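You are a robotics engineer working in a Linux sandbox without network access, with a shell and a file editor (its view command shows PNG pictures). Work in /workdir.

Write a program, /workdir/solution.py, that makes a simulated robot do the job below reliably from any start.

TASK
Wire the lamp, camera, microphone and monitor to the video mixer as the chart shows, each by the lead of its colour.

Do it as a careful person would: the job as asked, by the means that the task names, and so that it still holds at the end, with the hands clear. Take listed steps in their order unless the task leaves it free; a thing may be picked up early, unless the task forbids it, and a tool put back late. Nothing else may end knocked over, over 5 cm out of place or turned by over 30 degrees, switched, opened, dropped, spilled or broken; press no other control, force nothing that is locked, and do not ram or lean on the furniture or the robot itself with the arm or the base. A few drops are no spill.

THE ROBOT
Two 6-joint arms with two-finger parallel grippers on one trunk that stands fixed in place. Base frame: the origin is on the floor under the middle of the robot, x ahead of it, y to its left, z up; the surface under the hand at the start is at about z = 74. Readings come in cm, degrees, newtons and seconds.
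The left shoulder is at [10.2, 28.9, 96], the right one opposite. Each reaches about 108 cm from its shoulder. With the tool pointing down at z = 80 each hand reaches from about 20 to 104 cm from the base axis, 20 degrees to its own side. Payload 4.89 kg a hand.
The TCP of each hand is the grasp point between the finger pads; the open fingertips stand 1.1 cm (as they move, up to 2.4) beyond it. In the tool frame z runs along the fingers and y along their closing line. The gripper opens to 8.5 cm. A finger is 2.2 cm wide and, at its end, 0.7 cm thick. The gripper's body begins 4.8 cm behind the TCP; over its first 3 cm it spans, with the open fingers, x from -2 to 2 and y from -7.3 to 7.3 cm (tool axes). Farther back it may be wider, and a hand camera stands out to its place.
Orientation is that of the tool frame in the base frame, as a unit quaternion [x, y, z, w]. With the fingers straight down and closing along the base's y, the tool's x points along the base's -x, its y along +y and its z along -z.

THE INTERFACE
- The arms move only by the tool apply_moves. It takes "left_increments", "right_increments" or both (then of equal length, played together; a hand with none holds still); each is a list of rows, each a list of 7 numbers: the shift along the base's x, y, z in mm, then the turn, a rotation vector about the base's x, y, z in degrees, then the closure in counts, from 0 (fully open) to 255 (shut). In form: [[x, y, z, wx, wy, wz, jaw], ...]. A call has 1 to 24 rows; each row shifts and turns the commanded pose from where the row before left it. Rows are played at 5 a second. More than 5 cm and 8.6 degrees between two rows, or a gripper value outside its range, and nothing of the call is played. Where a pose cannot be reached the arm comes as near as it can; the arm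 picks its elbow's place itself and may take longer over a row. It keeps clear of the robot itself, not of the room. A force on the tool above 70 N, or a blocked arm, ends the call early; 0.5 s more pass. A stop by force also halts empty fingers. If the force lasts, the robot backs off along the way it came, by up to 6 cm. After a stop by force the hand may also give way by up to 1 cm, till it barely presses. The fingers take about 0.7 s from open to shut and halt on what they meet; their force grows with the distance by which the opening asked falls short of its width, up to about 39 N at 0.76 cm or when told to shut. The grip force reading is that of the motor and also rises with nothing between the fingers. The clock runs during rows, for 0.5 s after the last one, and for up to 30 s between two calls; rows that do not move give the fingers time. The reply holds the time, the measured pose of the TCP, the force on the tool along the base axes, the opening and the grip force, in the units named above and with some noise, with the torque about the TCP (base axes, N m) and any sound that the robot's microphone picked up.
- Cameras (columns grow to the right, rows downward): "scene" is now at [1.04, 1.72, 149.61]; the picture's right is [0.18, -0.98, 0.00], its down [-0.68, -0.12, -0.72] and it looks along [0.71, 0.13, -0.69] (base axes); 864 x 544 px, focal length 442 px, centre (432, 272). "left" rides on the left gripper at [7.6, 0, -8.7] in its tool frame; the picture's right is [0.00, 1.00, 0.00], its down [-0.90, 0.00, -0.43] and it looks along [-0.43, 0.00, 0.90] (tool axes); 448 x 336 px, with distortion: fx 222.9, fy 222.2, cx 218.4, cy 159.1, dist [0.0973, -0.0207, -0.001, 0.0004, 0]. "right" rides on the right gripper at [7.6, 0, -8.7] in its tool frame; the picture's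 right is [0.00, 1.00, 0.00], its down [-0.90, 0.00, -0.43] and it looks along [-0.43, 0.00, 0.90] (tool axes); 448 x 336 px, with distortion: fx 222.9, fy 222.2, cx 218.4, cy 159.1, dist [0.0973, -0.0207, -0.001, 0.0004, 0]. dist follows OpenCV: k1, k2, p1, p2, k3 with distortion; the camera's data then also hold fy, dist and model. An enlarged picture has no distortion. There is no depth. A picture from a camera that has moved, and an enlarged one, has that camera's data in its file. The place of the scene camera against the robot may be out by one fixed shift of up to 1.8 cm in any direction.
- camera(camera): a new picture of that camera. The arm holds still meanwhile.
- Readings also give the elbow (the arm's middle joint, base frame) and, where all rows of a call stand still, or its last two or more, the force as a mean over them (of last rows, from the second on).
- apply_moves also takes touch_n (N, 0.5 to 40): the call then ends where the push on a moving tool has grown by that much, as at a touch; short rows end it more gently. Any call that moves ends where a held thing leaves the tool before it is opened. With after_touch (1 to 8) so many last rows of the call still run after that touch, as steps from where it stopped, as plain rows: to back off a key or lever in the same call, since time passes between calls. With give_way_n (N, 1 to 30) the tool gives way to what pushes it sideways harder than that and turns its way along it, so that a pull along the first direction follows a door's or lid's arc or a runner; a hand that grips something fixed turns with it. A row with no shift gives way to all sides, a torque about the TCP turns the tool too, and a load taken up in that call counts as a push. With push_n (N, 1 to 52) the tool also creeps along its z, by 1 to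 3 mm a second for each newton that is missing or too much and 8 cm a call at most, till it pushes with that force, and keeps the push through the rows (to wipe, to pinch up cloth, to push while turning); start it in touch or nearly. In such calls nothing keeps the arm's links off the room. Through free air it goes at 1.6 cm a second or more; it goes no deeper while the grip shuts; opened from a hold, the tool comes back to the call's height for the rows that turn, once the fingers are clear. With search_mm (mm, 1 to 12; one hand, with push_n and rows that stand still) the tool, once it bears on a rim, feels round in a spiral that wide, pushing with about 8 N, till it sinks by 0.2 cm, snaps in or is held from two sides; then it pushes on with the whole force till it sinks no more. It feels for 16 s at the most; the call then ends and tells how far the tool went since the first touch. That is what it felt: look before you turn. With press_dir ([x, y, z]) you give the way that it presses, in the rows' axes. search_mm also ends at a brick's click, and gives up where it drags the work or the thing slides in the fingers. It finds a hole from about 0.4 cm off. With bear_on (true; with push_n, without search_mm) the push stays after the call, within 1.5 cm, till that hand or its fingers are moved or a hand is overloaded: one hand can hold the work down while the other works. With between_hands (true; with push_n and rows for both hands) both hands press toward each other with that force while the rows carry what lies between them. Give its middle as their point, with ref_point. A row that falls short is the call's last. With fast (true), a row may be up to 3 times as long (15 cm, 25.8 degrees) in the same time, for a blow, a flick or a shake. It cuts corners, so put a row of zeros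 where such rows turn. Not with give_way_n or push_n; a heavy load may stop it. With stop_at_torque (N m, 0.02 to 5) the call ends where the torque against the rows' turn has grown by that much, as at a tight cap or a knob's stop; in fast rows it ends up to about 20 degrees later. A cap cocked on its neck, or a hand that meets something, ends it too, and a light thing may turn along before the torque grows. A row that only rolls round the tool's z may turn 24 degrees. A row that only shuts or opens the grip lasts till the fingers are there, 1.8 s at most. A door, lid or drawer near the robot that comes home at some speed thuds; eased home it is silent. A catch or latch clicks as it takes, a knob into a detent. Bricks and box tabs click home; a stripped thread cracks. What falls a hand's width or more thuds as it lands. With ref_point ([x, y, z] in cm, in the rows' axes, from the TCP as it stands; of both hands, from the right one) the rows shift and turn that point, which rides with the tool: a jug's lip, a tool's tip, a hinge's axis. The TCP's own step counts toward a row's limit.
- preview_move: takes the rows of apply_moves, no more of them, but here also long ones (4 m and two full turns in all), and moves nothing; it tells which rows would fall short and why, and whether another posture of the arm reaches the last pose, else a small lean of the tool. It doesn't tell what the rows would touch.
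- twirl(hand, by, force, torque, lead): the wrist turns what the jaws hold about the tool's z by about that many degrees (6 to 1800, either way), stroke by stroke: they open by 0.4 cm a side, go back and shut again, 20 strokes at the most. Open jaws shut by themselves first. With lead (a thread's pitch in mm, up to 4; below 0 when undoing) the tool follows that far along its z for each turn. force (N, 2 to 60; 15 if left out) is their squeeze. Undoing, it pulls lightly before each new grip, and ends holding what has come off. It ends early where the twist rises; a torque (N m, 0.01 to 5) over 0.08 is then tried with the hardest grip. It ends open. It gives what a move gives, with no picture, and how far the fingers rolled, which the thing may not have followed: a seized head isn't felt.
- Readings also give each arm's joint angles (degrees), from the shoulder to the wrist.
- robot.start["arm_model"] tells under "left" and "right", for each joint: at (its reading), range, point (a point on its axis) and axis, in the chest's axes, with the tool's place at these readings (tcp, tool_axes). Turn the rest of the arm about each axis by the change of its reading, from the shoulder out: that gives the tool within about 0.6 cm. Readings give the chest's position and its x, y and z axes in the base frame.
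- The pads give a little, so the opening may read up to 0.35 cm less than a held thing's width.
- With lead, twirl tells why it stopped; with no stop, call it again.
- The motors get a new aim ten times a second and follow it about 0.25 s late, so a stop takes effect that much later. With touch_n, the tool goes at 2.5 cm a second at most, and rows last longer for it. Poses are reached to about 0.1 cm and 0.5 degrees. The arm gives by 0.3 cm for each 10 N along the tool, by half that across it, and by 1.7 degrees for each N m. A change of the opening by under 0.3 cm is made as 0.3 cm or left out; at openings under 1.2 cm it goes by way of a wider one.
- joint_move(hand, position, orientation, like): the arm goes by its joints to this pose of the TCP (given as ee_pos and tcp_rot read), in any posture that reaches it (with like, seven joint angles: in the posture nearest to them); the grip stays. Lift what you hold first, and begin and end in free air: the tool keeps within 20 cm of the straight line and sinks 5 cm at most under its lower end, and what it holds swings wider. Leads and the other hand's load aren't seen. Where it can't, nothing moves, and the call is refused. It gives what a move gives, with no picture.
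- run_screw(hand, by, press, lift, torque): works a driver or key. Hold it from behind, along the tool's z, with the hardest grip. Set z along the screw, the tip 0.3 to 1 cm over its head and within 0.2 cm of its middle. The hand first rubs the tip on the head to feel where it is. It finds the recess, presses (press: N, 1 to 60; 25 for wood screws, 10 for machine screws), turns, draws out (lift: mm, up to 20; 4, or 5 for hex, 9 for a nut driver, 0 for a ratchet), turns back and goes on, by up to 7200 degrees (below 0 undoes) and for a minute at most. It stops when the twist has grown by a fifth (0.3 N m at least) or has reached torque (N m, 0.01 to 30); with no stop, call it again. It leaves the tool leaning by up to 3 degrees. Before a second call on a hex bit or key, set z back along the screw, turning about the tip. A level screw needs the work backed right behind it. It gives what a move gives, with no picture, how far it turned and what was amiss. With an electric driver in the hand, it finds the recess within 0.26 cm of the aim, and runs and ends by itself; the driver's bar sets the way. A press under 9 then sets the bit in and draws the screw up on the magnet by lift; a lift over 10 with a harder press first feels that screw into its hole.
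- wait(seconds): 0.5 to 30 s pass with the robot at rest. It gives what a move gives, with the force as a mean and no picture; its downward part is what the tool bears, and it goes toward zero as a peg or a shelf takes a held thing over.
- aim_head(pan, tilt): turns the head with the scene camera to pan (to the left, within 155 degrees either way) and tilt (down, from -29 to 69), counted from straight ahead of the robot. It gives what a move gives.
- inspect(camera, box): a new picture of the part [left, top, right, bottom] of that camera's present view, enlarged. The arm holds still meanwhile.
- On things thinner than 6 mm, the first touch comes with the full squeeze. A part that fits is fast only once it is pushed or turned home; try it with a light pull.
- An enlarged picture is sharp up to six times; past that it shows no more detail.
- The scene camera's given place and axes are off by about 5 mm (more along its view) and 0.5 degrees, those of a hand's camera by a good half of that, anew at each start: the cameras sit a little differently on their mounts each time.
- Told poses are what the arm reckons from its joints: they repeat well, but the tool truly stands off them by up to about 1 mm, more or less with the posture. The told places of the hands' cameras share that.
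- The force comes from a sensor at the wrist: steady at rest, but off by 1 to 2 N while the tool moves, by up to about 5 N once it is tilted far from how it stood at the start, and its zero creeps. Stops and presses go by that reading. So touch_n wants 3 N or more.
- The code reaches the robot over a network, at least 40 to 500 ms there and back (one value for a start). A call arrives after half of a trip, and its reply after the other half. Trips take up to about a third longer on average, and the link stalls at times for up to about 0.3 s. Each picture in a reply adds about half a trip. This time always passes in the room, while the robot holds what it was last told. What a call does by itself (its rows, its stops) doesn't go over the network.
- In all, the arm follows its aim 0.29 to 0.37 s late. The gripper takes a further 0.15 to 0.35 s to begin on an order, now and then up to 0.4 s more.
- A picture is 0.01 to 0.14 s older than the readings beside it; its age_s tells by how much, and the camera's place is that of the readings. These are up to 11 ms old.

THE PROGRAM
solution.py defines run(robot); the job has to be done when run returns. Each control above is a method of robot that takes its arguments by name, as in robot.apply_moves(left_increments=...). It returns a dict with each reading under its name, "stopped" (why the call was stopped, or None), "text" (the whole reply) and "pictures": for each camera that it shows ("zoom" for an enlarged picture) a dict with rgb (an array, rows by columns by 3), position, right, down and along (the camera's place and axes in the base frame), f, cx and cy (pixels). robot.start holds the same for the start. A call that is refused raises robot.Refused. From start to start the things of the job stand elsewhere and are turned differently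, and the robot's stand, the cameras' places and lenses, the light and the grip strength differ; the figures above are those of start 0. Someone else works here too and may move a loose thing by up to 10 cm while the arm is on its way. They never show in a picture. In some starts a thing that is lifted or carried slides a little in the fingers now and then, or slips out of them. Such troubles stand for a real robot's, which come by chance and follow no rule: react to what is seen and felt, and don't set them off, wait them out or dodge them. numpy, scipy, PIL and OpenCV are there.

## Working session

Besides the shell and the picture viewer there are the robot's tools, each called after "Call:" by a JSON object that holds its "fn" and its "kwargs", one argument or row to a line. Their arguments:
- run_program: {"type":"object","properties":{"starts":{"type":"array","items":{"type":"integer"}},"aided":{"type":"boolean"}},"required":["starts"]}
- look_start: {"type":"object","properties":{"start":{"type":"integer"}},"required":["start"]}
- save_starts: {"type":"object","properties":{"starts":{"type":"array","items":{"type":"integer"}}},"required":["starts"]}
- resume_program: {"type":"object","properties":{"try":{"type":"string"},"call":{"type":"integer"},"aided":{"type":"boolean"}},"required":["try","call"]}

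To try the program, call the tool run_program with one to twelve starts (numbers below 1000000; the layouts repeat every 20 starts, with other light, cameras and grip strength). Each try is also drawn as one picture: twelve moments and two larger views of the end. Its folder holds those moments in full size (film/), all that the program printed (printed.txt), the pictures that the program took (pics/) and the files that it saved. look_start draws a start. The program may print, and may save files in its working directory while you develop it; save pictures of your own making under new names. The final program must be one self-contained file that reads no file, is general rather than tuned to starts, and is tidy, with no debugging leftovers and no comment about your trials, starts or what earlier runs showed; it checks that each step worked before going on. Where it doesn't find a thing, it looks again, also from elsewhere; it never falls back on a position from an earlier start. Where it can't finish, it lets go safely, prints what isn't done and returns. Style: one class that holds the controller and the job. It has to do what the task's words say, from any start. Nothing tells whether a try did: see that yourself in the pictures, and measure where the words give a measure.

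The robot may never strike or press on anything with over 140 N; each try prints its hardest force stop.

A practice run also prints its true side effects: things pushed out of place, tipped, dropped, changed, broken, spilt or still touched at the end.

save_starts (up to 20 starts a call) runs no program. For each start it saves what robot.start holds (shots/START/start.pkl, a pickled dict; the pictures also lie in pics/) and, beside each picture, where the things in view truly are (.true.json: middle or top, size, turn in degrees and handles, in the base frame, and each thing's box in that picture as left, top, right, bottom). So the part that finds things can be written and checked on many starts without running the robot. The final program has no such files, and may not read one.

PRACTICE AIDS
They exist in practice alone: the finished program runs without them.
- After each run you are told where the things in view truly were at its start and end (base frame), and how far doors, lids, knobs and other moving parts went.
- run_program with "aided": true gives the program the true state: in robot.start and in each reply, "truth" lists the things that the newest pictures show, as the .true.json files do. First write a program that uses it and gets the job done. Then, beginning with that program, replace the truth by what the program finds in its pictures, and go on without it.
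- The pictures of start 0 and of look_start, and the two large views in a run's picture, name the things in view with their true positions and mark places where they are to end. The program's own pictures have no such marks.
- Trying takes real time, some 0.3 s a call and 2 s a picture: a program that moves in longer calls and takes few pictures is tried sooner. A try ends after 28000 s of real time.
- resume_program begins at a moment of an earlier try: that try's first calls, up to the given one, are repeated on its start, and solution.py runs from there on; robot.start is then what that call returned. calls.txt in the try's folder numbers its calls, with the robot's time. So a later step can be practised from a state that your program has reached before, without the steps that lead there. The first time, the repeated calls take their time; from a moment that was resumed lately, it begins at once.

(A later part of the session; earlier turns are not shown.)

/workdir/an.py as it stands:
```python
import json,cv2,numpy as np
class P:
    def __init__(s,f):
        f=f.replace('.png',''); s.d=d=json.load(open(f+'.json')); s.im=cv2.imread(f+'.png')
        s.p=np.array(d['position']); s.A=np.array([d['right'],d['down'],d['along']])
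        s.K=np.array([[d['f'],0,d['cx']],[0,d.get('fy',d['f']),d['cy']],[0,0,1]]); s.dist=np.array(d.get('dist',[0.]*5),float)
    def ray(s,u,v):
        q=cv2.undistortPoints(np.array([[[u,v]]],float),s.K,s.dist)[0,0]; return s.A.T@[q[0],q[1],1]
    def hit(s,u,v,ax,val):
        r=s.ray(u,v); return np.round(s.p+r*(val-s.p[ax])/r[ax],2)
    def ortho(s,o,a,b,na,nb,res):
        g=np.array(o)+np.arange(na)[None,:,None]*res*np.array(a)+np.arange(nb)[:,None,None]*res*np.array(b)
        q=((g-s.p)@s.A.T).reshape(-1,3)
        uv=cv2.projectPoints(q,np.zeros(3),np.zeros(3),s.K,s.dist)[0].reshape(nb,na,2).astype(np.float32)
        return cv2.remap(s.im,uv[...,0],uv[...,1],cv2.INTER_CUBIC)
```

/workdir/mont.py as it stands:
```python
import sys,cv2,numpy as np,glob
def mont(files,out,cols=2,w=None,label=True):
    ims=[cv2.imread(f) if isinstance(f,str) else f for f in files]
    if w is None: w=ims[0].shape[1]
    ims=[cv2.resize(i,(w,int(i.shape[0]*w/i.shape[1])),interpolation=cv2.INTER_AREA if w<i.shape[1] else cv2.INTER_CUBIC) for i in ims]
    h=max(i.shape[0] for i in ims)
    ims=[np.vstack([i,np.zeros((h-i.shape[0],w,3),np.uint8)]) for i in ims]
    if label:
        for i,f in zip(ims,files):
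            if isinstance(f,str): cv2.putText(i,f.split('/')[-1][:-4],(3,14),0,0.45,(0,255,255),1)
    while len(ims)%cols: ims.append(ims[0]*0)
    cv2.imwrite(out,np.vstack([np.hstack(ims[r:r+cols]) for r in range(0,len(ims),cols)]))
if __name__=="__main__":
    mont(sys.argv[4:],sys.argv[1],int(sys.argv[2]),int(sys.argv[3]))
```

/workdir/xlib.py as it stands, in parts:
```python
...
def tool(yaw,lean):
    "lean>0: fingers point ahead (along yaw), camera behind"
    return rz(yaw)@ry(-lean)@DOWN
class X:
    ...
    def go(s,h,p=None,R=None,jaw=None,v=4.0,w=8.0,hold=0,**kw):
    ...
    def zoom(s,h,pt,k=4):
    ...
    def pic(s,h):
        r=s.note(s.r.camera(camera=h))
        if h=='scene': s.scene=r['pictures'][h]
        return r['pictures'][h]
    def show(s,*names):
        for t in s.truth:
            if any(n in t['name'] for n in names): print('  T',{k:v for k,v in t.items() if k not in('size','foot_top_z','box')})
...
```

Call:
{"fn": "run_program", "kwargs": {
  "starts": [0,1,7,13],
  "aided": true
}}

```text
start 0: the program ran to its end; ended at 31 s after 25 calls; force stops 0; side effects: none; picture: runs/007_start0/film.png
truly, at the start (base frame, cm): red lead middle [85.6, 35.9, 74.4]; red plug middle [79.4, 46.6, 74.6], turned -107.0 degrees; red plug middle [72.9, 31.3, 74.6], turned -104.0 degrees; blue lead middle [85.8, 35.5, 74.3]; blue plug middle [73.9, 39.4, 74.6], turned -77.0 degrees; blue plug middle [78.1, 25.4, 74.6], turned -69.0 degrees; yellow lead middle [82.7, 13.1, 74.3]; yellow plug middle [72.9, 5.3, 74.6], turned -85.0 degrees; yellow plug middle [71.7, 19.2, 74.6], turned -85.0 degrees; green lead middle [78.7, -7.6, 74.3]; green plug middle [68.1, -13.9, 74.6], turned -94.0 degrees; green plug middle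 [69.0, 0.1, 74.6], turned -94.0 degrees; field monitor middle [91.5, -19.0, 83.0], turned -90.0 degrees; desk microphone middle [91.5, -7.0, 84.0], turned -90.0 degrees; red tape gun middle [82.4, 65.4, 76.9], turned 10.0 degrees; video camera middle [91.0, 29.1, 82.1], turned -87.0 degrees
truly, at the end (base frame, cm): red lead middle [76.0, 32.7, 74.4]; red plug middle [68.0, 47.2, 74.6], turned -164.0 degrees; red plug middle [70.6, 31.2, 74.6], turned -131.0 degrees; blue lead middle [70.6, 34.0, 73.7]; blue plug middle [57.7, 38.4, 65.3], turned -142.0 degrees; blue plug middle [80.5, 23.5, 75.0], turned -33.0 degrees; yellow lead middle [82.7, 13.1, 74.3]; yellow plug middle [72.9, 5.3, 74.6], turned -85.0 degrees; yellow plug middle [71.7, 19.2, 74.6], turned -85.0 degrees; green lead middle [78.7, -7.6, 74.3]; green plug middle [68.1, -13.9, 74.6], turned -94.0 degrees; green plug middle [69.0, 0.1, 74.6], turned -94.0 degrees; field monitor middle [91.5, -19.0, 83.0], turned -90.0 degrees; desk microphone middle [91.5, -7.0, 84.0], turned -90.0 degrees; video camera middle [87.5, 28.0, 82.1], turned -67.0 degrees; red tape gun middle [82.4, 65.4, 76.9], turned 10.0 degrees
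  plug [73.9, 39.4, 74.6] -77.0 90
 7.7 [73.94, 39.45, 77.59] F [-0.6, -0.9, 0.1] T [0.12, -0.09, -0.01] w 2.08 38.7 [-9.2, 40.6, 0.0, 91.9, 132.7, 90.0, 3.9]
  step 20 [-20.3   0.4   0.5] [0.8 0.5 1.2]  []
  step 40 [-39.5  -0.1   0.9] [ 1.  -0.4  0.4]  []
  step 60 [-59.3   0.1   0.7] [ 4.  -0.8  0.4]  []
  step 80 [-78.5  -0.4   0.7] [ 5.4 -1.  -0.5]  []
  step 100 [-98.6  -0.5   0.7] [ 7.  -1.9  0.1]  []
  step 120 [-1.179e+02 -1.000e-01  1.100e+00] [ 8.6 -1.5 -0.6]  []
  step 140 [-137.5   -0.5    1.5] [ 9.6 -2.1 -0.3]  []
  step 160 [-159.3    0.     0.8] [ 5.8 -1.2  0.7]  []
  step 180 [-177.4   -0.6    1.4] [11.2 -3.4 -0.2]  []
  step 200 [-197.    -0.9    1.5] [11.2 -2.3  0.1]  []
  step 220 [-216.3   -1.     1.5] [10.8 -2.9 -0.3]  []
  step 240 [-236.9   -0.8    1.9] [11.8 -3.3 -0.4]  []
  T {'name': 'blue lead', 'centre': [69.9, 34.1, 74.7], 'corners': [[52.9, 39.7, 75.5], [81.8, 25.3, 74.2], [82.7, 29.9, 74.2], [52.9, 39.7, 75.5]], 'top_z': 75.5}
  T {'name': 'blue plug', 'centre': [50.2, 39.3, 75.6], 'yaw': -77.0, 'tilt': 93}
  T {'name': 'blue plug', 'centre': [80.6, 23.5, 75.0], 'yaw': -32.0, 'tilt': 107}
off left [ 0.2  -0.02  0.06] 0.4 [-14.5, 19.9, 0.0, 133.4, 154.0, 89.5, -1.9]
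off left [-0.62 -0.01 -0.13] 0.87 [-12.4, 6.9, 0.0, 104.3, 111.4, 90.0, 0.7]
69.38362574577332 1798075906.9610445

start 1: the program ran to its end; ended at 29 s after 25 calls; force stops 0; side effects: none; picture: runs/007_start1/film.png
truly, at the start (base frame, cm): red lead middle [70.3, 39.9, 74.3]; red plug middle [58.9, 44.9, 74.6], turned -79.0 degrees; red plug middle [61.5, 31.2, 74.6], turned -79.0 degrees; blue lead middle [76.2, 13.5, 74.3]; blue plug middle [67.3, 22.2, 74.6], turned -100.0 degrees; blue plug middle [64.9, 8.4, 74.6], turned -100.0 degrees; yellow lead middle [70.5, -12.4, 74.3]; yellow plug middle [64.0, -23.1, 74.6], turned -66.0 degrees; yellow plug middle [58.1, -10.4, 74.6], turned -66.0 degrees; green lead middle [66.8, -27.4, 74.3]; green plug middle [57.2, -35.1, 74.6], turned -86.0 degrees; green plug middle [56.1, -21.2, 74.6], turned -85.0 degrees; video camera middle [81.8, 23.3, 82.1], turned -91.0 degrees; video lamp middle [83.8, 37.1, 84.2], turned -80.0 degrees; red tape gun middle [72.4, 60.4, 76.9], turned 10.0 degrees
truly, at the end (base frame, cm): red lead middle [70.3, 39.9, 74.3]; red plug middle [58.9, 44.9, 74.6], turned -79.0 degrees; red plug middle [61.5, 31.2, 74.6], turned -79.0 degrees; blue lead middle [61.6, 14.5, 73.9]; blue plug middle [68.0, 25.0, 74.8], turned -116.0 degrees; blue plug middle [47.6, 9.3, 67.1], turned 137.0 degrees; yellow lead middle [70.5, -12.4, 74.3]; yellow plug middle [64.0, -23.1, 74.6], turned -66.0 degrees; yellow plug middle [58.1, -10.4, 74.6], turned -66.0 degrees; green lead middle [66.8, -27.4, 74.3]; green plug middle [57.2, -35.1, 74.6], turned -86.0 degrees; green plug middle [56.1, -21.2, 74.6], turned -85.0 degrees; video lamp middle [83.8, 37.1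, 84.2], turned -80.0 degrees; video camera middle [77.7, 22.9, 82.1], turned -105.0 degrees; red tape gun middle [72.4, 60.4, 76.9], turned 10.0 degrees; video mixer middle [70.3, 7.1, 76.4], turned -63.0 degrees
  plug [64.9, 8.4, 74.6] -100.0 90
 7.3 [64.88, 8.42, 77.59] F [0.2, 0.3, -0.4] T [-0.05, 0.02, 0.01] w 2.07 34.8 [18.4, 40.5, 0.0, 92.1, 132.6, 90.3, 8.3]
  step 20 [-17.9   0.4   0.7] [ 6.   0.5 -0.7]  []
  step 40 [-37.5   0.7   0.7] [ 7.5  0.9 -0.9]  []
  step 60 [-57.4   0.7   0.3] [ 7.2  1.7 -0.6]  []
  step 80 [-77.    1.6   0.7] [ 9.4  2.1 -0.9]  []
  step 100 [-96.7   1.1   0.4] [11.3  1.9 -0.9]  []
  step 120 [-115.8    0.7    0.7] [11.8  2.4 -0.9]  []
  step 140 [-134.8    2.1    0.7] [15.4  3.5 -1.3]  []
  step 160 [-152.7    1.5    1.6] [20.5  3.8 -1.9]  []
  step 180 [-173.3    2.     1.1] [19.2  3.7 -2. ]  []
  step 200 [-193.1    1.     0.8] [19.4  3.4 -2. ]  []
  step 220 [-212.8    1.4    1.2] [20.3  3.3 -1.8]  []
  step 240 [-232.2    1.2    1.3] [22.   3.5 -1.9]  []
  T {'name': 'blue lead', 'centre': [61.3, 14.2, 74.5], 'corners': [[44.9, 8.5, 75.6], [44.9, 8.5, 75.6], [73.0, 20.7, 74.2], [70.0, 24.0, 74.4]], 'top_z': 75.7}
  T {'name': 'blue plug', 'centre': [68.0, 24.9, 74.8], 'yaw': -115.0, 'tilt': 99}
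  T {'name': 'blue plug', 'centre': [41.8, 8.5, 75.7], 'yaw': -99.0, 'tilt': 91}
off left [0.64 0.16 0.16] 1.51 [27.7, 24.0, 0.0, 126.4, 152.5, 91.7, 18.6]
off left [-1.34 -0.23 -0.35] 2.94 [-12.3, 6.1, 0.0, 105.4, 111.5, 89.9, -22.4]
66.99949049949646 1798075905.3224325

start 7: the program ran to its end; ended at 28 s after 25 calls; force stops 0; side effects: none; picture: runs/007_start7/film.png
truly, at the start (base frame, cm): red lead middle [72.8, 25.1, 74.4]; red plug middle [67.6, 36.1, 74.6], turned -119.0 degrees; red plug middle [60.3, 24.2, 74.6], turned -120.0 degrees; blue lead middle [74.4, 22.4, 74.3]; blue plug middle [64.6, 30.3, 74.6], turned -96.0 degrees; blue plug middle [63.8, 16.3, 74.6], turned -95.0 degrees; yellow lead middle [78.5, -7.9, 74.3]; yellow plug middle [68.3, -15.2, 74.6], turned -89.0 degrees; yellow plug middle [67.9, -1.2, 74.6], turned -89.0 degrees; green lead middle [64.9, -31.4, 74.3]; green plug middle [54.9, -38.7, 74.6], turned -88.0 degrees; green plug middle [54.5, -24.7, 74.6], turned -88.0 degrees; video lamp middle [83.4, 32.6, 84.2], turned -75.0 degrees; field monitor middle [81.5, -29.0, 83.0], turned -90.0 degrees; video camera middle [86.1, 18.5, 82.0], turned -93.0 degrees; red tape gun middle [72.4, 55.4, 76.9], turned 10.0 degrees
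truly, at the end (base frame, cm): red lead middle [72.8, 25.1, 74.4]; red plug middle [67.6, 36.1, 74.6], turned -119.0 degrees; red plug middle [60.3, 24.2, 74.6], turned -120.0 degrees; blue lead middle [74.4, 22.4, 74.3]; blue plug middle [64.6, 30.3, 74.6], turned -96.0 degrees; blue plug middle [63.8, 16.3, 74.6], turned -95.0 degrees; yellow lead middle [63.3, -8.0, 74.2]; yellow plug middle [67.7, -18.3, 74.8], turned -69.0 degrees; yellow plug middle [46.7, -2.0, 70.7], turned -96.0 degrees; green lead middle [64.9, -31.4, 74.3]; green plug middle [54.9, -38.7, 74.6], turned -88.0 degrees; green plug middle [54.5, -24.7, 74.6], turned -88.0 degrees; video lamp middle [83.4, 32.6, 84.2], turned -75.0 degrees; field monitor middle [81.5, -29.0, 83.0], turned -90.0 degrees; video camera middle [86.1, 18.5, 82.0], turned -93.0 degrees; red tape gun middle [72.4, 55.4, 76.9], turned 10.0 degrees
  plug [67.9, -1.2, 74.6] -89.0 90
 7.3 [67.94, -1.25, 77.53] F [2.7, 0.6, -1.7] T [0.03, 0.0, 0.0] w 1.2 38.8 [22.8, 47.2, 0.0, 79.1, 126.5, 89.7, 21.9]
  step 20 [-17.8  -0.2   0.5] [ 5.5 -0.6 -1. ]  []
  step 40 [-37.6  -0.3  -0.1] [ 5.4 -0.2 -0.5]  []
  step 60 [-57.7  -0.4   0.5] [ 5.9 -1.1 -0.9]  []
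  step 80 [-77.2  -0.1   0.1] [ 5.6 -1.1 -0.6]  []
  step 100 [-97.3  -0.7   0.4] [ 6.4 -1.5 -0.7]  []
  step 120 [-117.6   -0.4    0.2] [ 6.6 -1.9 -0.6]  []
  step 140 [-136.2   -1.     0.6] [ 9.  -2.2 -0.3]  []
  step 160 [-155.2   -0.7    0.6] [11.4 -2.5 -0.5]  []
  step 180 [-174.2   -1.3    0.8] [14.  -3.4 -0.7]  []
  step 200 [-193.6   -1.4    1.1] [16.8 -3.3 -1.4]  []
  step 220 [-212.9   -0.8    0.9] [16.2 -3.3 -1.5]  []
  step 240 [-234.    -0.7    0.3] [16.  -3.  -1.1]  []
  T {'name': 'yellow lead', 'centre': [63.2, -8.0, 74.5], 'corners': [[47.7, -1.5, 75.6], [70.0, -17.4, 74.5], [74.1, -14.7, 74.2], [47.7, -1.5, 75.6]], 'top_z': 75.7}
  T {'name': 'yellow plug', 'centre': [67.7, -18.3, 74.8], 'yaw': -69.0, 'tilt': 98}
  T {'name': 'yellow plug', 'centre': [44.6, -1.3, 75.6], 'yaw': -89.0, 'tilt': 89}
off right [-0.06  0.    0.18] 0.11 [33.0, 30.1, 0.0, 114.6, 145.7, 90.4, 32.3]
off right [ 0.44 -0.15  0.01] 0.87 [32.9, 30.3, 0.0, 114.5, 146.3, 91.1, 32.3]
off right [-0.98  0.32 -0.21] 2.09 [-12.3, 6.5, 0.0, 104.7, 111.1, 89.6, -13.4]
60.749942779541016 1798075906.527786

start 13: the program ran to its end; ended at 27 s after 25 calls; force stops 0; side effects: none; picture: runs/007_start13/film.png
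truly, at the start (base frame, cm): red lead middle [72.8, 36.7, 74.3]; red plug middle [64.9, 45.8, 74.6], turned -92.0 degrees; red plug middle [64.5, 31.8, 74.6], turned -92.0 degrees; blue lead middle [68.5, 22.1, 74.5]; blue plug middle [55.9, 25.1, 74.6], turned -52.0 degrees; blue plug middle [64.5, 14.0, 74.6], turned -52.0 degrees; yellow lead middle [75.6, -12.3, 74.3]; yellow plug middle [67.3, -21.7, 74.6], turned -75.0 degrees; yellow plug middle [63.8, -8.2, 74.6], turned -75.0 degrees; green lead middle [67.7, -18.0, 74.3]; green plug middle [60.1, -27.8, 74.6], turned -72.0 degrees; green plug middle [55.8, -14.5, 74.6], turned -72.0 degrees; desk microphone middle [81.6, -12.0, 84.1], turned -90.0 degrees; video lamp middle [82.0, 36.5, 84.2], turned -84.0 degrees; field monitor middle [83.1, -25.1, 83.0], turned -90.0 degrees; video camera middle [80.2, 23.5, 82.0], turned -92.0 degrees
truly, at the end (base frame, cm): red lead middle [72.8, 36.7, 74.3]; red plug middle [64.9, 45.8, 74.6], turned -92.0 degrees; red plug middle [64.5, 31.8, 74.6], turned -92.0 degrees; blue lead middle [68.5, 22.1, 74.5]; blue plug middle [55.9, 25.1, 74.6], turned -52.0 degrees; blue plug middle [64.5, 14.0, 74.6], turned -52.0 degrees; yellow lead middle [58.7, -12.9, 73.6]; yellow plug middle [62.0, -26.6, 74.6], turned -32.0 degrees; yellow plug middle [47.5, -9.1, 65.0], turned -35.0 degrees; green lead middle [57.7, -19.0, 73.5]; green plug middle [58.7, -31.5, 74.6], turned -43.0 degrees; green plug middle [47.9, -16.1, 64.5], turned -24.0 degrees; video lamp middle [82.0, 36.5, 84.2], turned -84.0 degrees; video camera middle [80.2, 23.5, 82.0], turned -92.0 degrees; field monitor middle [83.1, -25.1, 83.0], turned -90.0 degrees; desk microphone middle [62.9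, -10.5, 84.1], turned -61.0 degrees
  plug [63.8, -8.2, 74.6] -75.0 90
 6.5 [63.77, -8.11, 77.55] F [0.5, -0.3, -0.5] T [0.09, 0.03, 0.0] w 1.19 31.7 [18.7, 39.6, 0.0, 93.9, 133.7, 89.6, 3.7]
  step 20 [-19.   -0.7  -0.1] [ 0.4 -0.2 -0.2]  []
  step 40 [-37.6  -0.8   0.4] [ 5.6 -0.5 -0.8]  []
  step 60 [-56.8  -1.1   0.5] [ 8.2 -1.6 -0.8]  []
  step 80 [-77.2  -1.    0.8] [ 7.6 -1.2 -1.1]  []
  step 100 [-97.   -0.8   0.9] [ 8.9 -1.4 -0.7]  []
  step 120 [-116.3   -0.9    0.9] [ 8.9 -1.6 -1.4]  []
  step 140 [-136.9   -0.8    0. ] [ 8.6 -2.1 -0.8]  []
  step 160 [-157.1   -0.9    0. ] [ 7.8 -1.2 -0.3]  []
  step 180 [-177.    -0.6    0.2] [ 7.7 -1.5 -0.7]  []
  step 200 [-1.97e+02 -1.10e+00  1.00e-01] [ 7.2 -0.8 -1.1]  []
  step 220 [-217.1   -0.3   -0.3] [ 7.4 -0.4 -0.4]  []
  step 240 [-236.7   -0.3    0.3] [ 8.5 -0.4 -1.3]  []
  T {'name': 'yellow lead', 'centre': [58.2, -12.8, 74.6], 'corners': [[42.8, -7.7, 75.6], [63.3, -24.5, 74.7], [66.9, -18.0, 74.3], [42.8, -7.7, 75.6]], 'top_z': 75.6}
  T {'name': 'yellow plug', 'centre': [62.0, -26.6, 74.6], 'yaw': -32.0, 'tilt': 88}
  T {'name': 'yellow plug', 'centre': [40.0, -8.2, 75.6], 'yaw': -75.0, 'tilt': 90}
off right [0.17 0.   0.02] 0.32 [28.5, 23.4, 0.0, 127.7, 152.0, 90.0, 13.7]
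off right [-0.39  0.04 -0.08] 0.8 [-12.5, 7.3, 0.0, 103.7, 110.7, 89.6, -27.2]
54.96103024482727 1798075906.997036
```

```bash
cd /workdir; python3 mont.py my/a.png 4 480 $(ls runs/00[789]*/pics/*.png runs/010*/pics/*.png | grep -v /000_ | grep -v scene)
```

```text
ls: cannot access 'runs/010*/pics/*.png': No such file or directory
```

View /workdir/my/a.png

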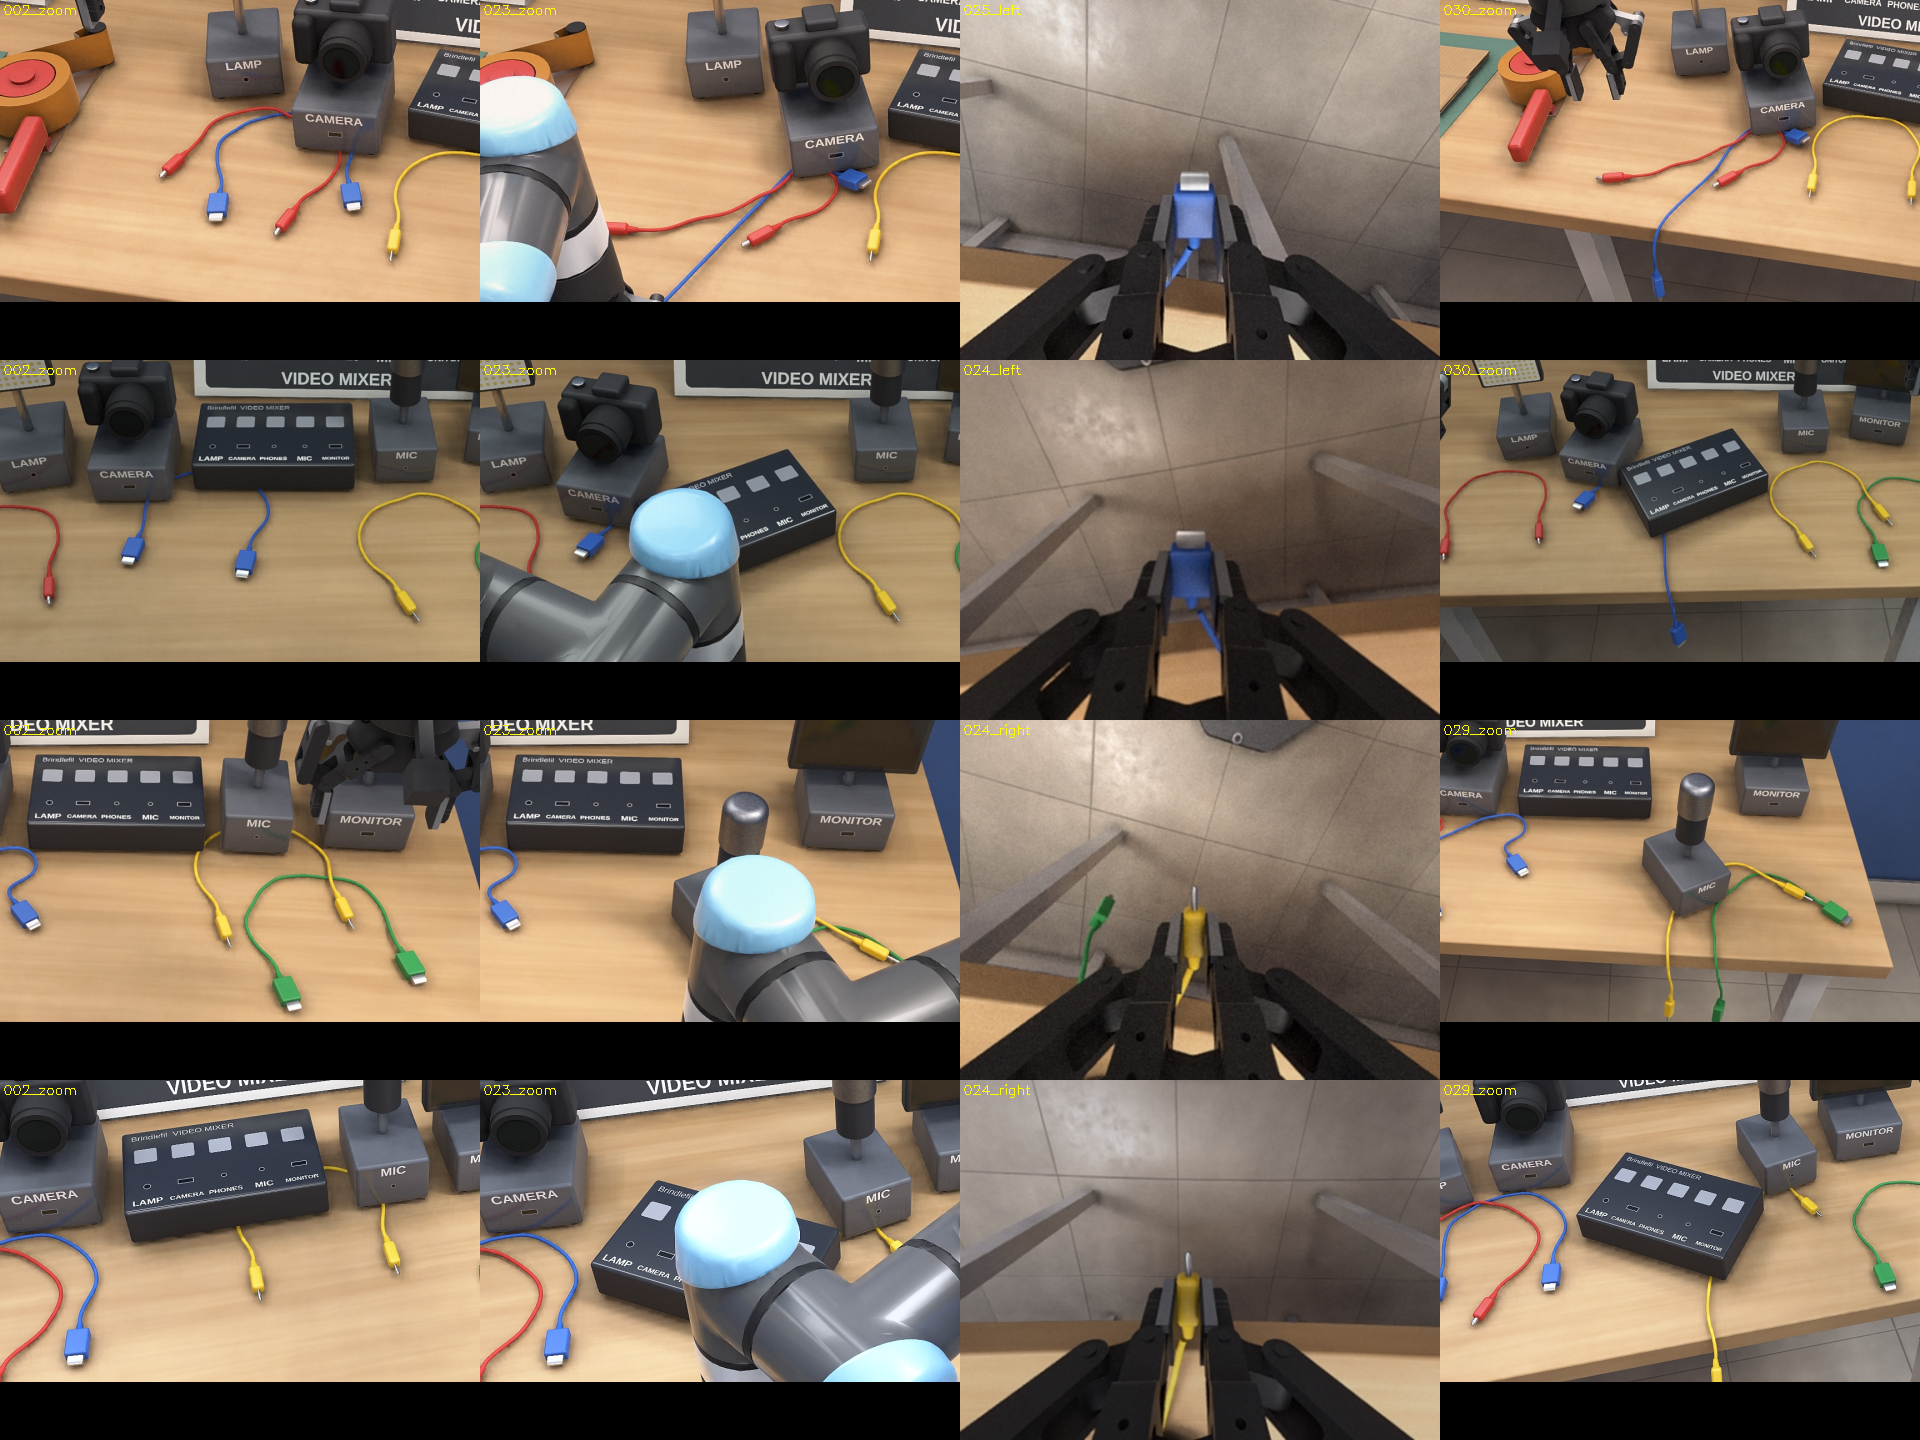

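```bash
cd /workdir; cat > e2.py <<'E'
def run(robot):
    x=X(robot)
    x.go('left',[45,60,105]); x.go('right',[45,-55,105]); x.pic('scene')
    for y in (38,24,5.5,-12,-24): x.zoom('scene',[80,y,82],6)
    x.show('lamp','mixer','camera','mic','monitor','chart')
    h='right'
    x.go(h,[81,-48,92],tool(90,55)); x.zoom(h,[81.5,-24,83],1.6); x.zoom(h,[95,-12,83],1.05)
    x.go(h,[55,-24,92],tool(0,55)); x.zoom(h,[81.5,-24,83],1.6)
    x.go(h,[55,-12,92],tool(0,55)); x.zoom(h,[81.5,-12,83],1.6)
    for y in (-12,-24):
        x.go(h,[64,y,84],tool(0,50)); x.zoom(h,[76,y,77.5],3.6)
    x.go(h,[60,0,95],tool(0,0)); x.go(h,[86,5.5,99],tool(0,-10)); x.zoom(h,[82.5,5.5,78.8],2.3)
    for y in (-1.5,5.5,12.5): x.zoom(h,[80,y,78.8],5)
    x.show('mixer','chart')
    x.go(h,[45,-55,105],tool(0,0))
    h='left'
    x.go(h,[78,60,92],tool(-74,55)); x.zoom(h,[83.9,38.7,83],1.6)
    x.go(h,[55,31,92],tool(16,55)); x.zoom(h,[83.9,38.7,83],1.6)
    x.go(h,[68,34,84],tool(16,50)); x.zoom(h,[80,37.6,77.5],3.6)
    x.go(h,[55,24,92],tool(0,55)); x.zoom(h,[80,24,83],1.6)
    x.go(h,[62,24,84],tool(0,50)); x.zoom(h,[74,24,77.5],3.6)
    x.go(h,[60,24,105],tool(0,0)); x.go(h,[84,28,108],tool(0,-10)); x.zoom(h,[81,30,83],2)
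    x.go(h,[45,60,105],tool(0,0))
    h='right'; x.go(h,[60,0,105],tool(60,20)); x.go(h,[78,8,100],tool(90,30)); x.zoom(h,[80,24,83],1.6)
E
cat xlib.py e2.py > solution.py
```

```text
(no output)
```

Call:
{"fn": "run_program", "kwargs": {
  "starts": [10],
  "aided": true
}}

```text
start 10: the program ran to its end; ended at 55 s after 43 calls; force stops 0; side effects: none; picture: runs/008_start10/film.png
truly, at the start (base frame, cm): red lead middle [70.4, 47.1, 74.3]; red plug middle [58.1, 46.4, 74.6], turned -52.0 degrees; red plug middle [66.6, 35.4, 74.6], turned -52.0 degrees; blue lead middle [70.8, 8.4, 74.3]; blue plug middle [65.3, 19.5, 74.6], turned -119.0 degrees; blue plug middle [58.5, 7.2, 74.6], turned -119.0 degrees; yellow lead middle [68.8, -0.3, 74.4]; yellow plug middle [62.6, -11.3, 74.6], turned -63.0 degrees; yellow plug middle [56.3, 1.2, 74.6], turned -63.0 degrees; green lead middle [70.6, -22.3, 74.3]; green plug middle [64.2, -32.8, 74.6], turned -66.0 degrees; green plug middle [58.5, -20.0, 74.6], turned -66.0 degrees; desk microphone middle [81.5, -12.0, 84.0], turned -90.0 degrees; video camera middle [80.1, 24.0, 82.0], turned -90.0 degrees; field monitor middle [81.5, -24.0, 83.0], turned -90.0 degrees; video lamp middle [83.9, 38.7, 84.2], turned -74.0 degrees
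truly, at the end (base frame, cm): red lead middle [70.4, 47.1, 74.3]; red plug middle [58.1, 46.4, 74.6], turned -52.0 degrees; red plug middle [66.6, 35.4, 74.6], turned -52.0 degrees; blue lead middle [70.8, 8.4, 74.3]; blue plug middle [65.3, 19.5, 74.6], turned -119.0 degrees; blue plug middle [58.5, 7.2, 74.6], turned -119.0 degrees; yellow lead middle [68.8, -0.3, 74.4]; yellow plug middle [62.6, -11.3, 74.6], turned -63.0 degrees; yellow plug middle [56.3, 1.2, 74.6], turned -63.0 degrees; green lead middle [70.6, -22.3, 74.3]; green plug middle [64.2, -32.8, 74.6], turned -66.0 degrees; green plug middle [58.5, -20.0, 74.6], turned -66.0 degrees; video mixer middle [82.6, 5.4, 76.4], turned -85.0 degrees; video camera middle [80.1, 24.0, 82.0], turned -90.0 degrees; desk microphone middle [81.5, -12.0, 84.0], turned -90.0 degrees; wiring chart middle [105.2, -2.3, 87.3], turned -100.0 degrees
truly, parts that move: brown carton right bottom flap turns from 90 (shut) to 0 (open) degrees: -0 at the start, -0 to -0 on the way, -0 at the end; brown carton back bottom flap turns from 90 (shut) to 0 (open) degrees: 0 at the start, 0 to 0 on the way, 0 at the end; brown carton right wall turns from 90 (shut) to 0 (open) degrees: 2 at the start, 2 to 2 on the way, 2 at the end; brown carton right top flap turns from 90 (shut) to 0 (open) degrees: -0 at the start, -0 to -0 on the way, -0 at the end
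off right [ 0.    0.13 -0.1 ] 0.48 [8.8, 21.4, 0.0, 143.3, 219.1, 97.0, 4.8]
off right [-7.58 -1.68 -1.3 ] 3.13 [22.5, 70.2, 0.0, 1.4, 65.3, 87.2, 22.4]
  T {'name': 'video mixer', 'centre': [82.6, 5.4, 76.4], 'yaw': -85.0, 'tilt': 0}
  T {'name': 'wiring chart', 'centre': [105.2, -2.3, 87.3], 'yaw': -100.0, 'tilt': 0}
off right [-0.1   0.01  0.13] 0.32 [-37.6, -13.2, 0.0, 115.0, 102.0, 89.9, -37.8]
off left [-0.22 -0.06 -0.09] 0.11 [-43.0, -10.3, 0.0, 113.1, 102.7, 90.0, -42.9]
```

```bash
cd /workdir; python3 mont.py my/a.png 5 380 $(ls runs/008*/pics/*.png | grep -v /000_ | tail -n +7)
```

```text
(no output)
```

View /workdir/my/a.png

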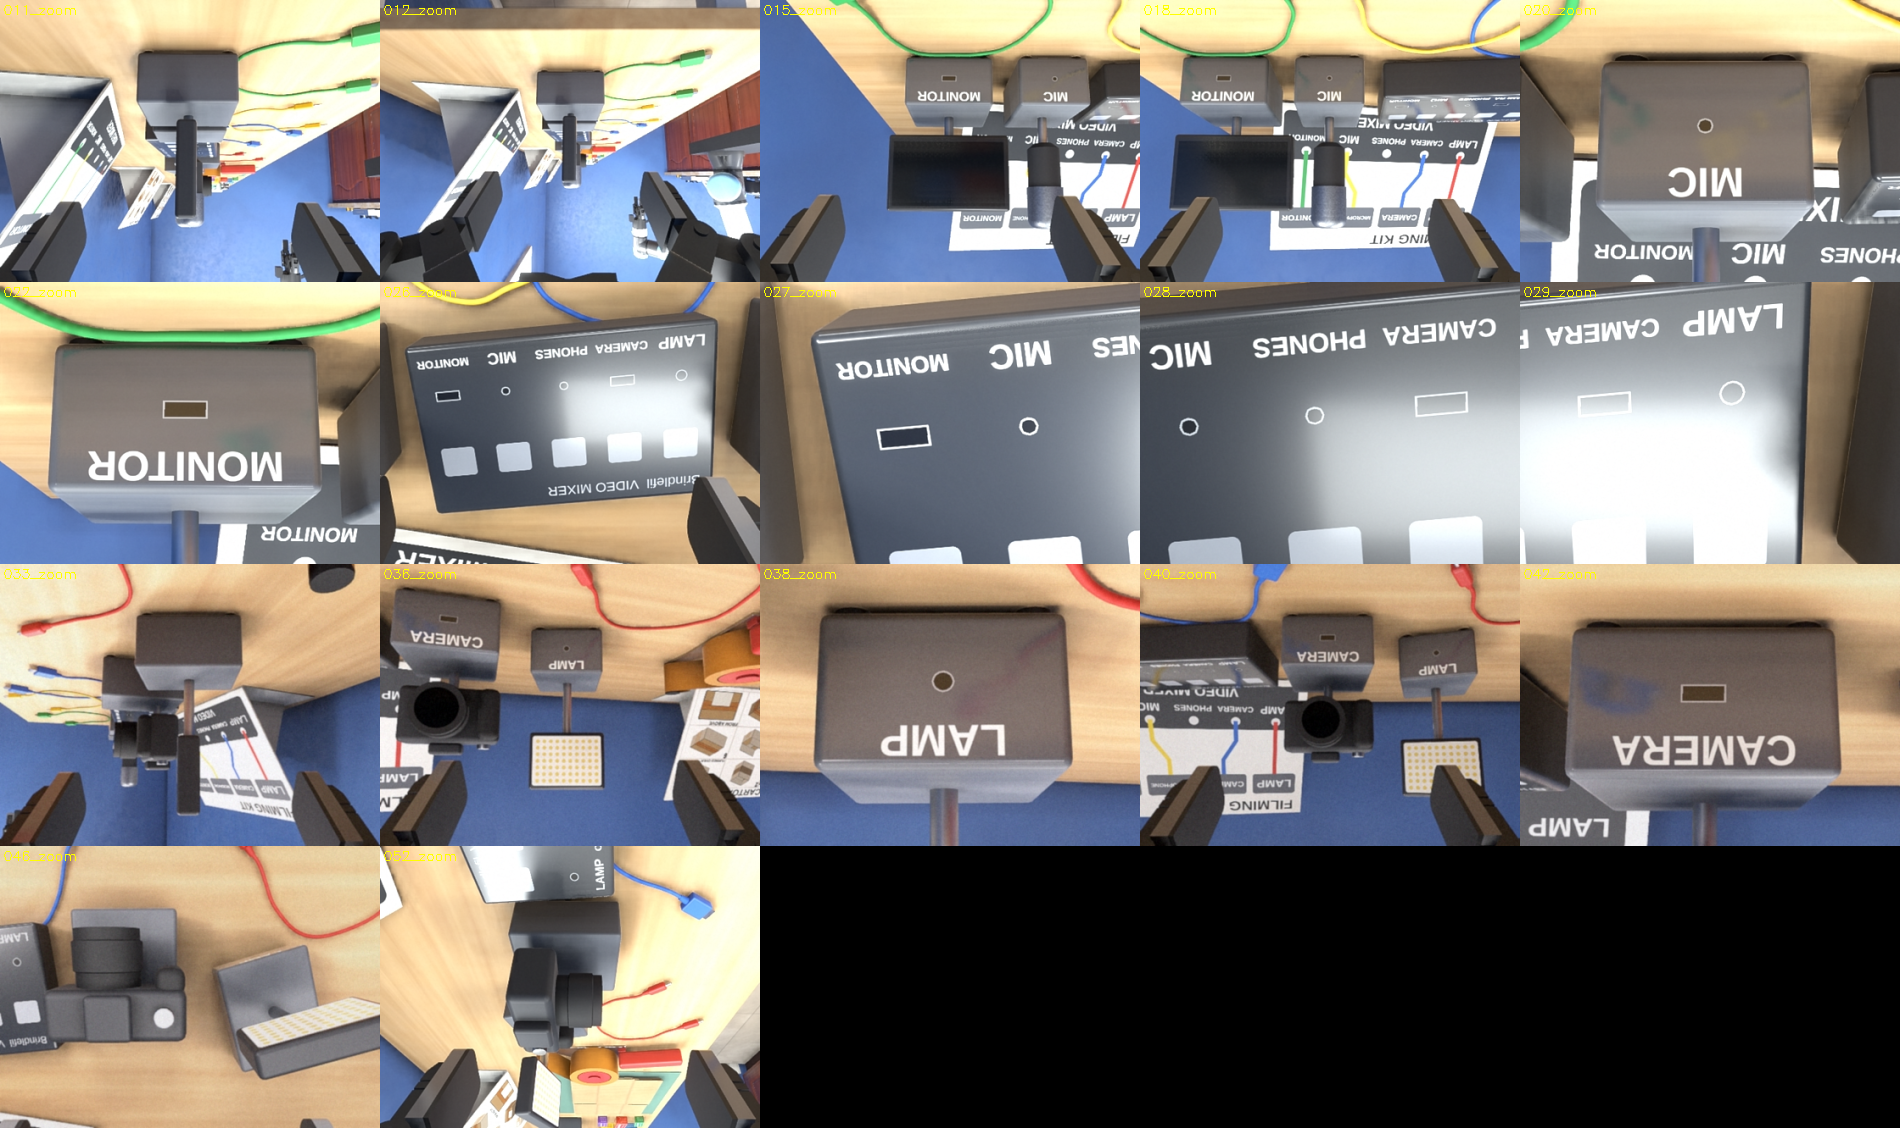

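```bash
cd /workdir; python3 -c "
from an import *
d='runs/008_start10/pics/'
def o(n,c,ax,up=[0,0,-1],top=22,res=.06,N=370):
    ax=np.array(ax,float);c=np.array(c,float)
    im=P(d+n+'_zoom').ortho(c-ax*10-np.array(up)*top,ax,up,int(20/res),int(23/res),res)
    im=(255*(im/255.)**.7).astype(np.uint8)
    for k in range(0,24,2):
        q=int(round(k/res)); cv2.line(im,(q,0),(q,999),(0,200,200) if k!=10 else (0,0,255),1); cv2.line(im,(0,q),(999,q),(0,200,200) if k%10!=2 else (0,0,255),1)
    return im
c,s=np.cos(np.radians(16)),np.sin(np.radians(16))
ims=[o('011',[81.5,-31.5,74],[1,0,0]),o('015',[80.6,-24,74],[0,-1,0]),o('018',[81.5,-12,74],[0,-1,0]),o('033',[83.9-4.5*s,38.7+4.5*c,74],[c,s,0]),o('036',[83.9-c,38.7-s,74],[s,-c,0]),
o('040',[82,24,74],[0,-1,0]),o('052',[80.1,24,74],[1,0,0]),o('046',[80.1,24,85],[0,-1,0],[-1,0,0],12),o('046',[80.1,24,80],[0,-1,0],[-1,0,0],12),o('040',[77.5,24,74],[0,-1,0])]
cv2.imwrite('my/a.png',np.vstack([np.hstack(ims[:5]),np.hstack(ims[5:])]))
import json
for i in (1,14):
  for c in ('scene','left','right'):
    for t in json.load(open(f'shots/{i}/pics/000_{c}.true.json'))['things']:
        if 'lamp' in t['name'] or 'mixer' in t['name']: print(t)
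"; fc-list | grep -i -E "liberation|arial|helvet" | head -3
```

```text
{'name': 'video lamp', 'centre': [83.8, 37.1, 84.2], 'size': [10.0, 11.0, 20.5], 'yaw': -80.0, 'tilt': 0, 'foot_top_z': [74.0, 94.5], 'box': [269, 192, 322, 267]}
{'name': 'video lamp', 'centre': [83.8, 37.1, 84.2], 'size': [10.0, 11.0, 20.5], 'yaw': -80.0, 'tilt': 0, 'foot_top_z': [74.0, 94.5], 'box': [218, 157, 290, 265]}
{'name': 'video lamp', 'centre': [83.8, 37.1, 84.2], 'size': [10.0, 11.0, 20.5], 'yaw': -80.0, 'tilt': 0, 'foot_top_z': [74.0, 94.5], 'box': [460, 216, 467, 243]}
{'name': 'video mixer', 'centre': [82.5, 5.5, 76.4], 'size': [21.0, 13.0, 4.8], 'yaw': -90.0, 'tilt': 0, 'foot_top_z': [74.0, 78.8], 'box': [379, 222, 453, 262]}
{'name': 'video mixer', 'centre': [82.5, 5.5, 76.4], 'size': [21.0, 13.0, 4.8], 'yaw': -90.0, 'tilt': 0, 'foot_top_z': [74.0, 78.8], 'box': [45, 193, 166, 255]}
{'name': 'video mixer', 'centre': [82.5, 5.5, 76.4], 'size': [21.0, 13.0, 4.8], 'yaw': -90.0, 'tilt': 0, 'foot_top_z': [74.0, 78.8], 'box': [262, 196, 409, 270]}bash: fc-list: command not found
```

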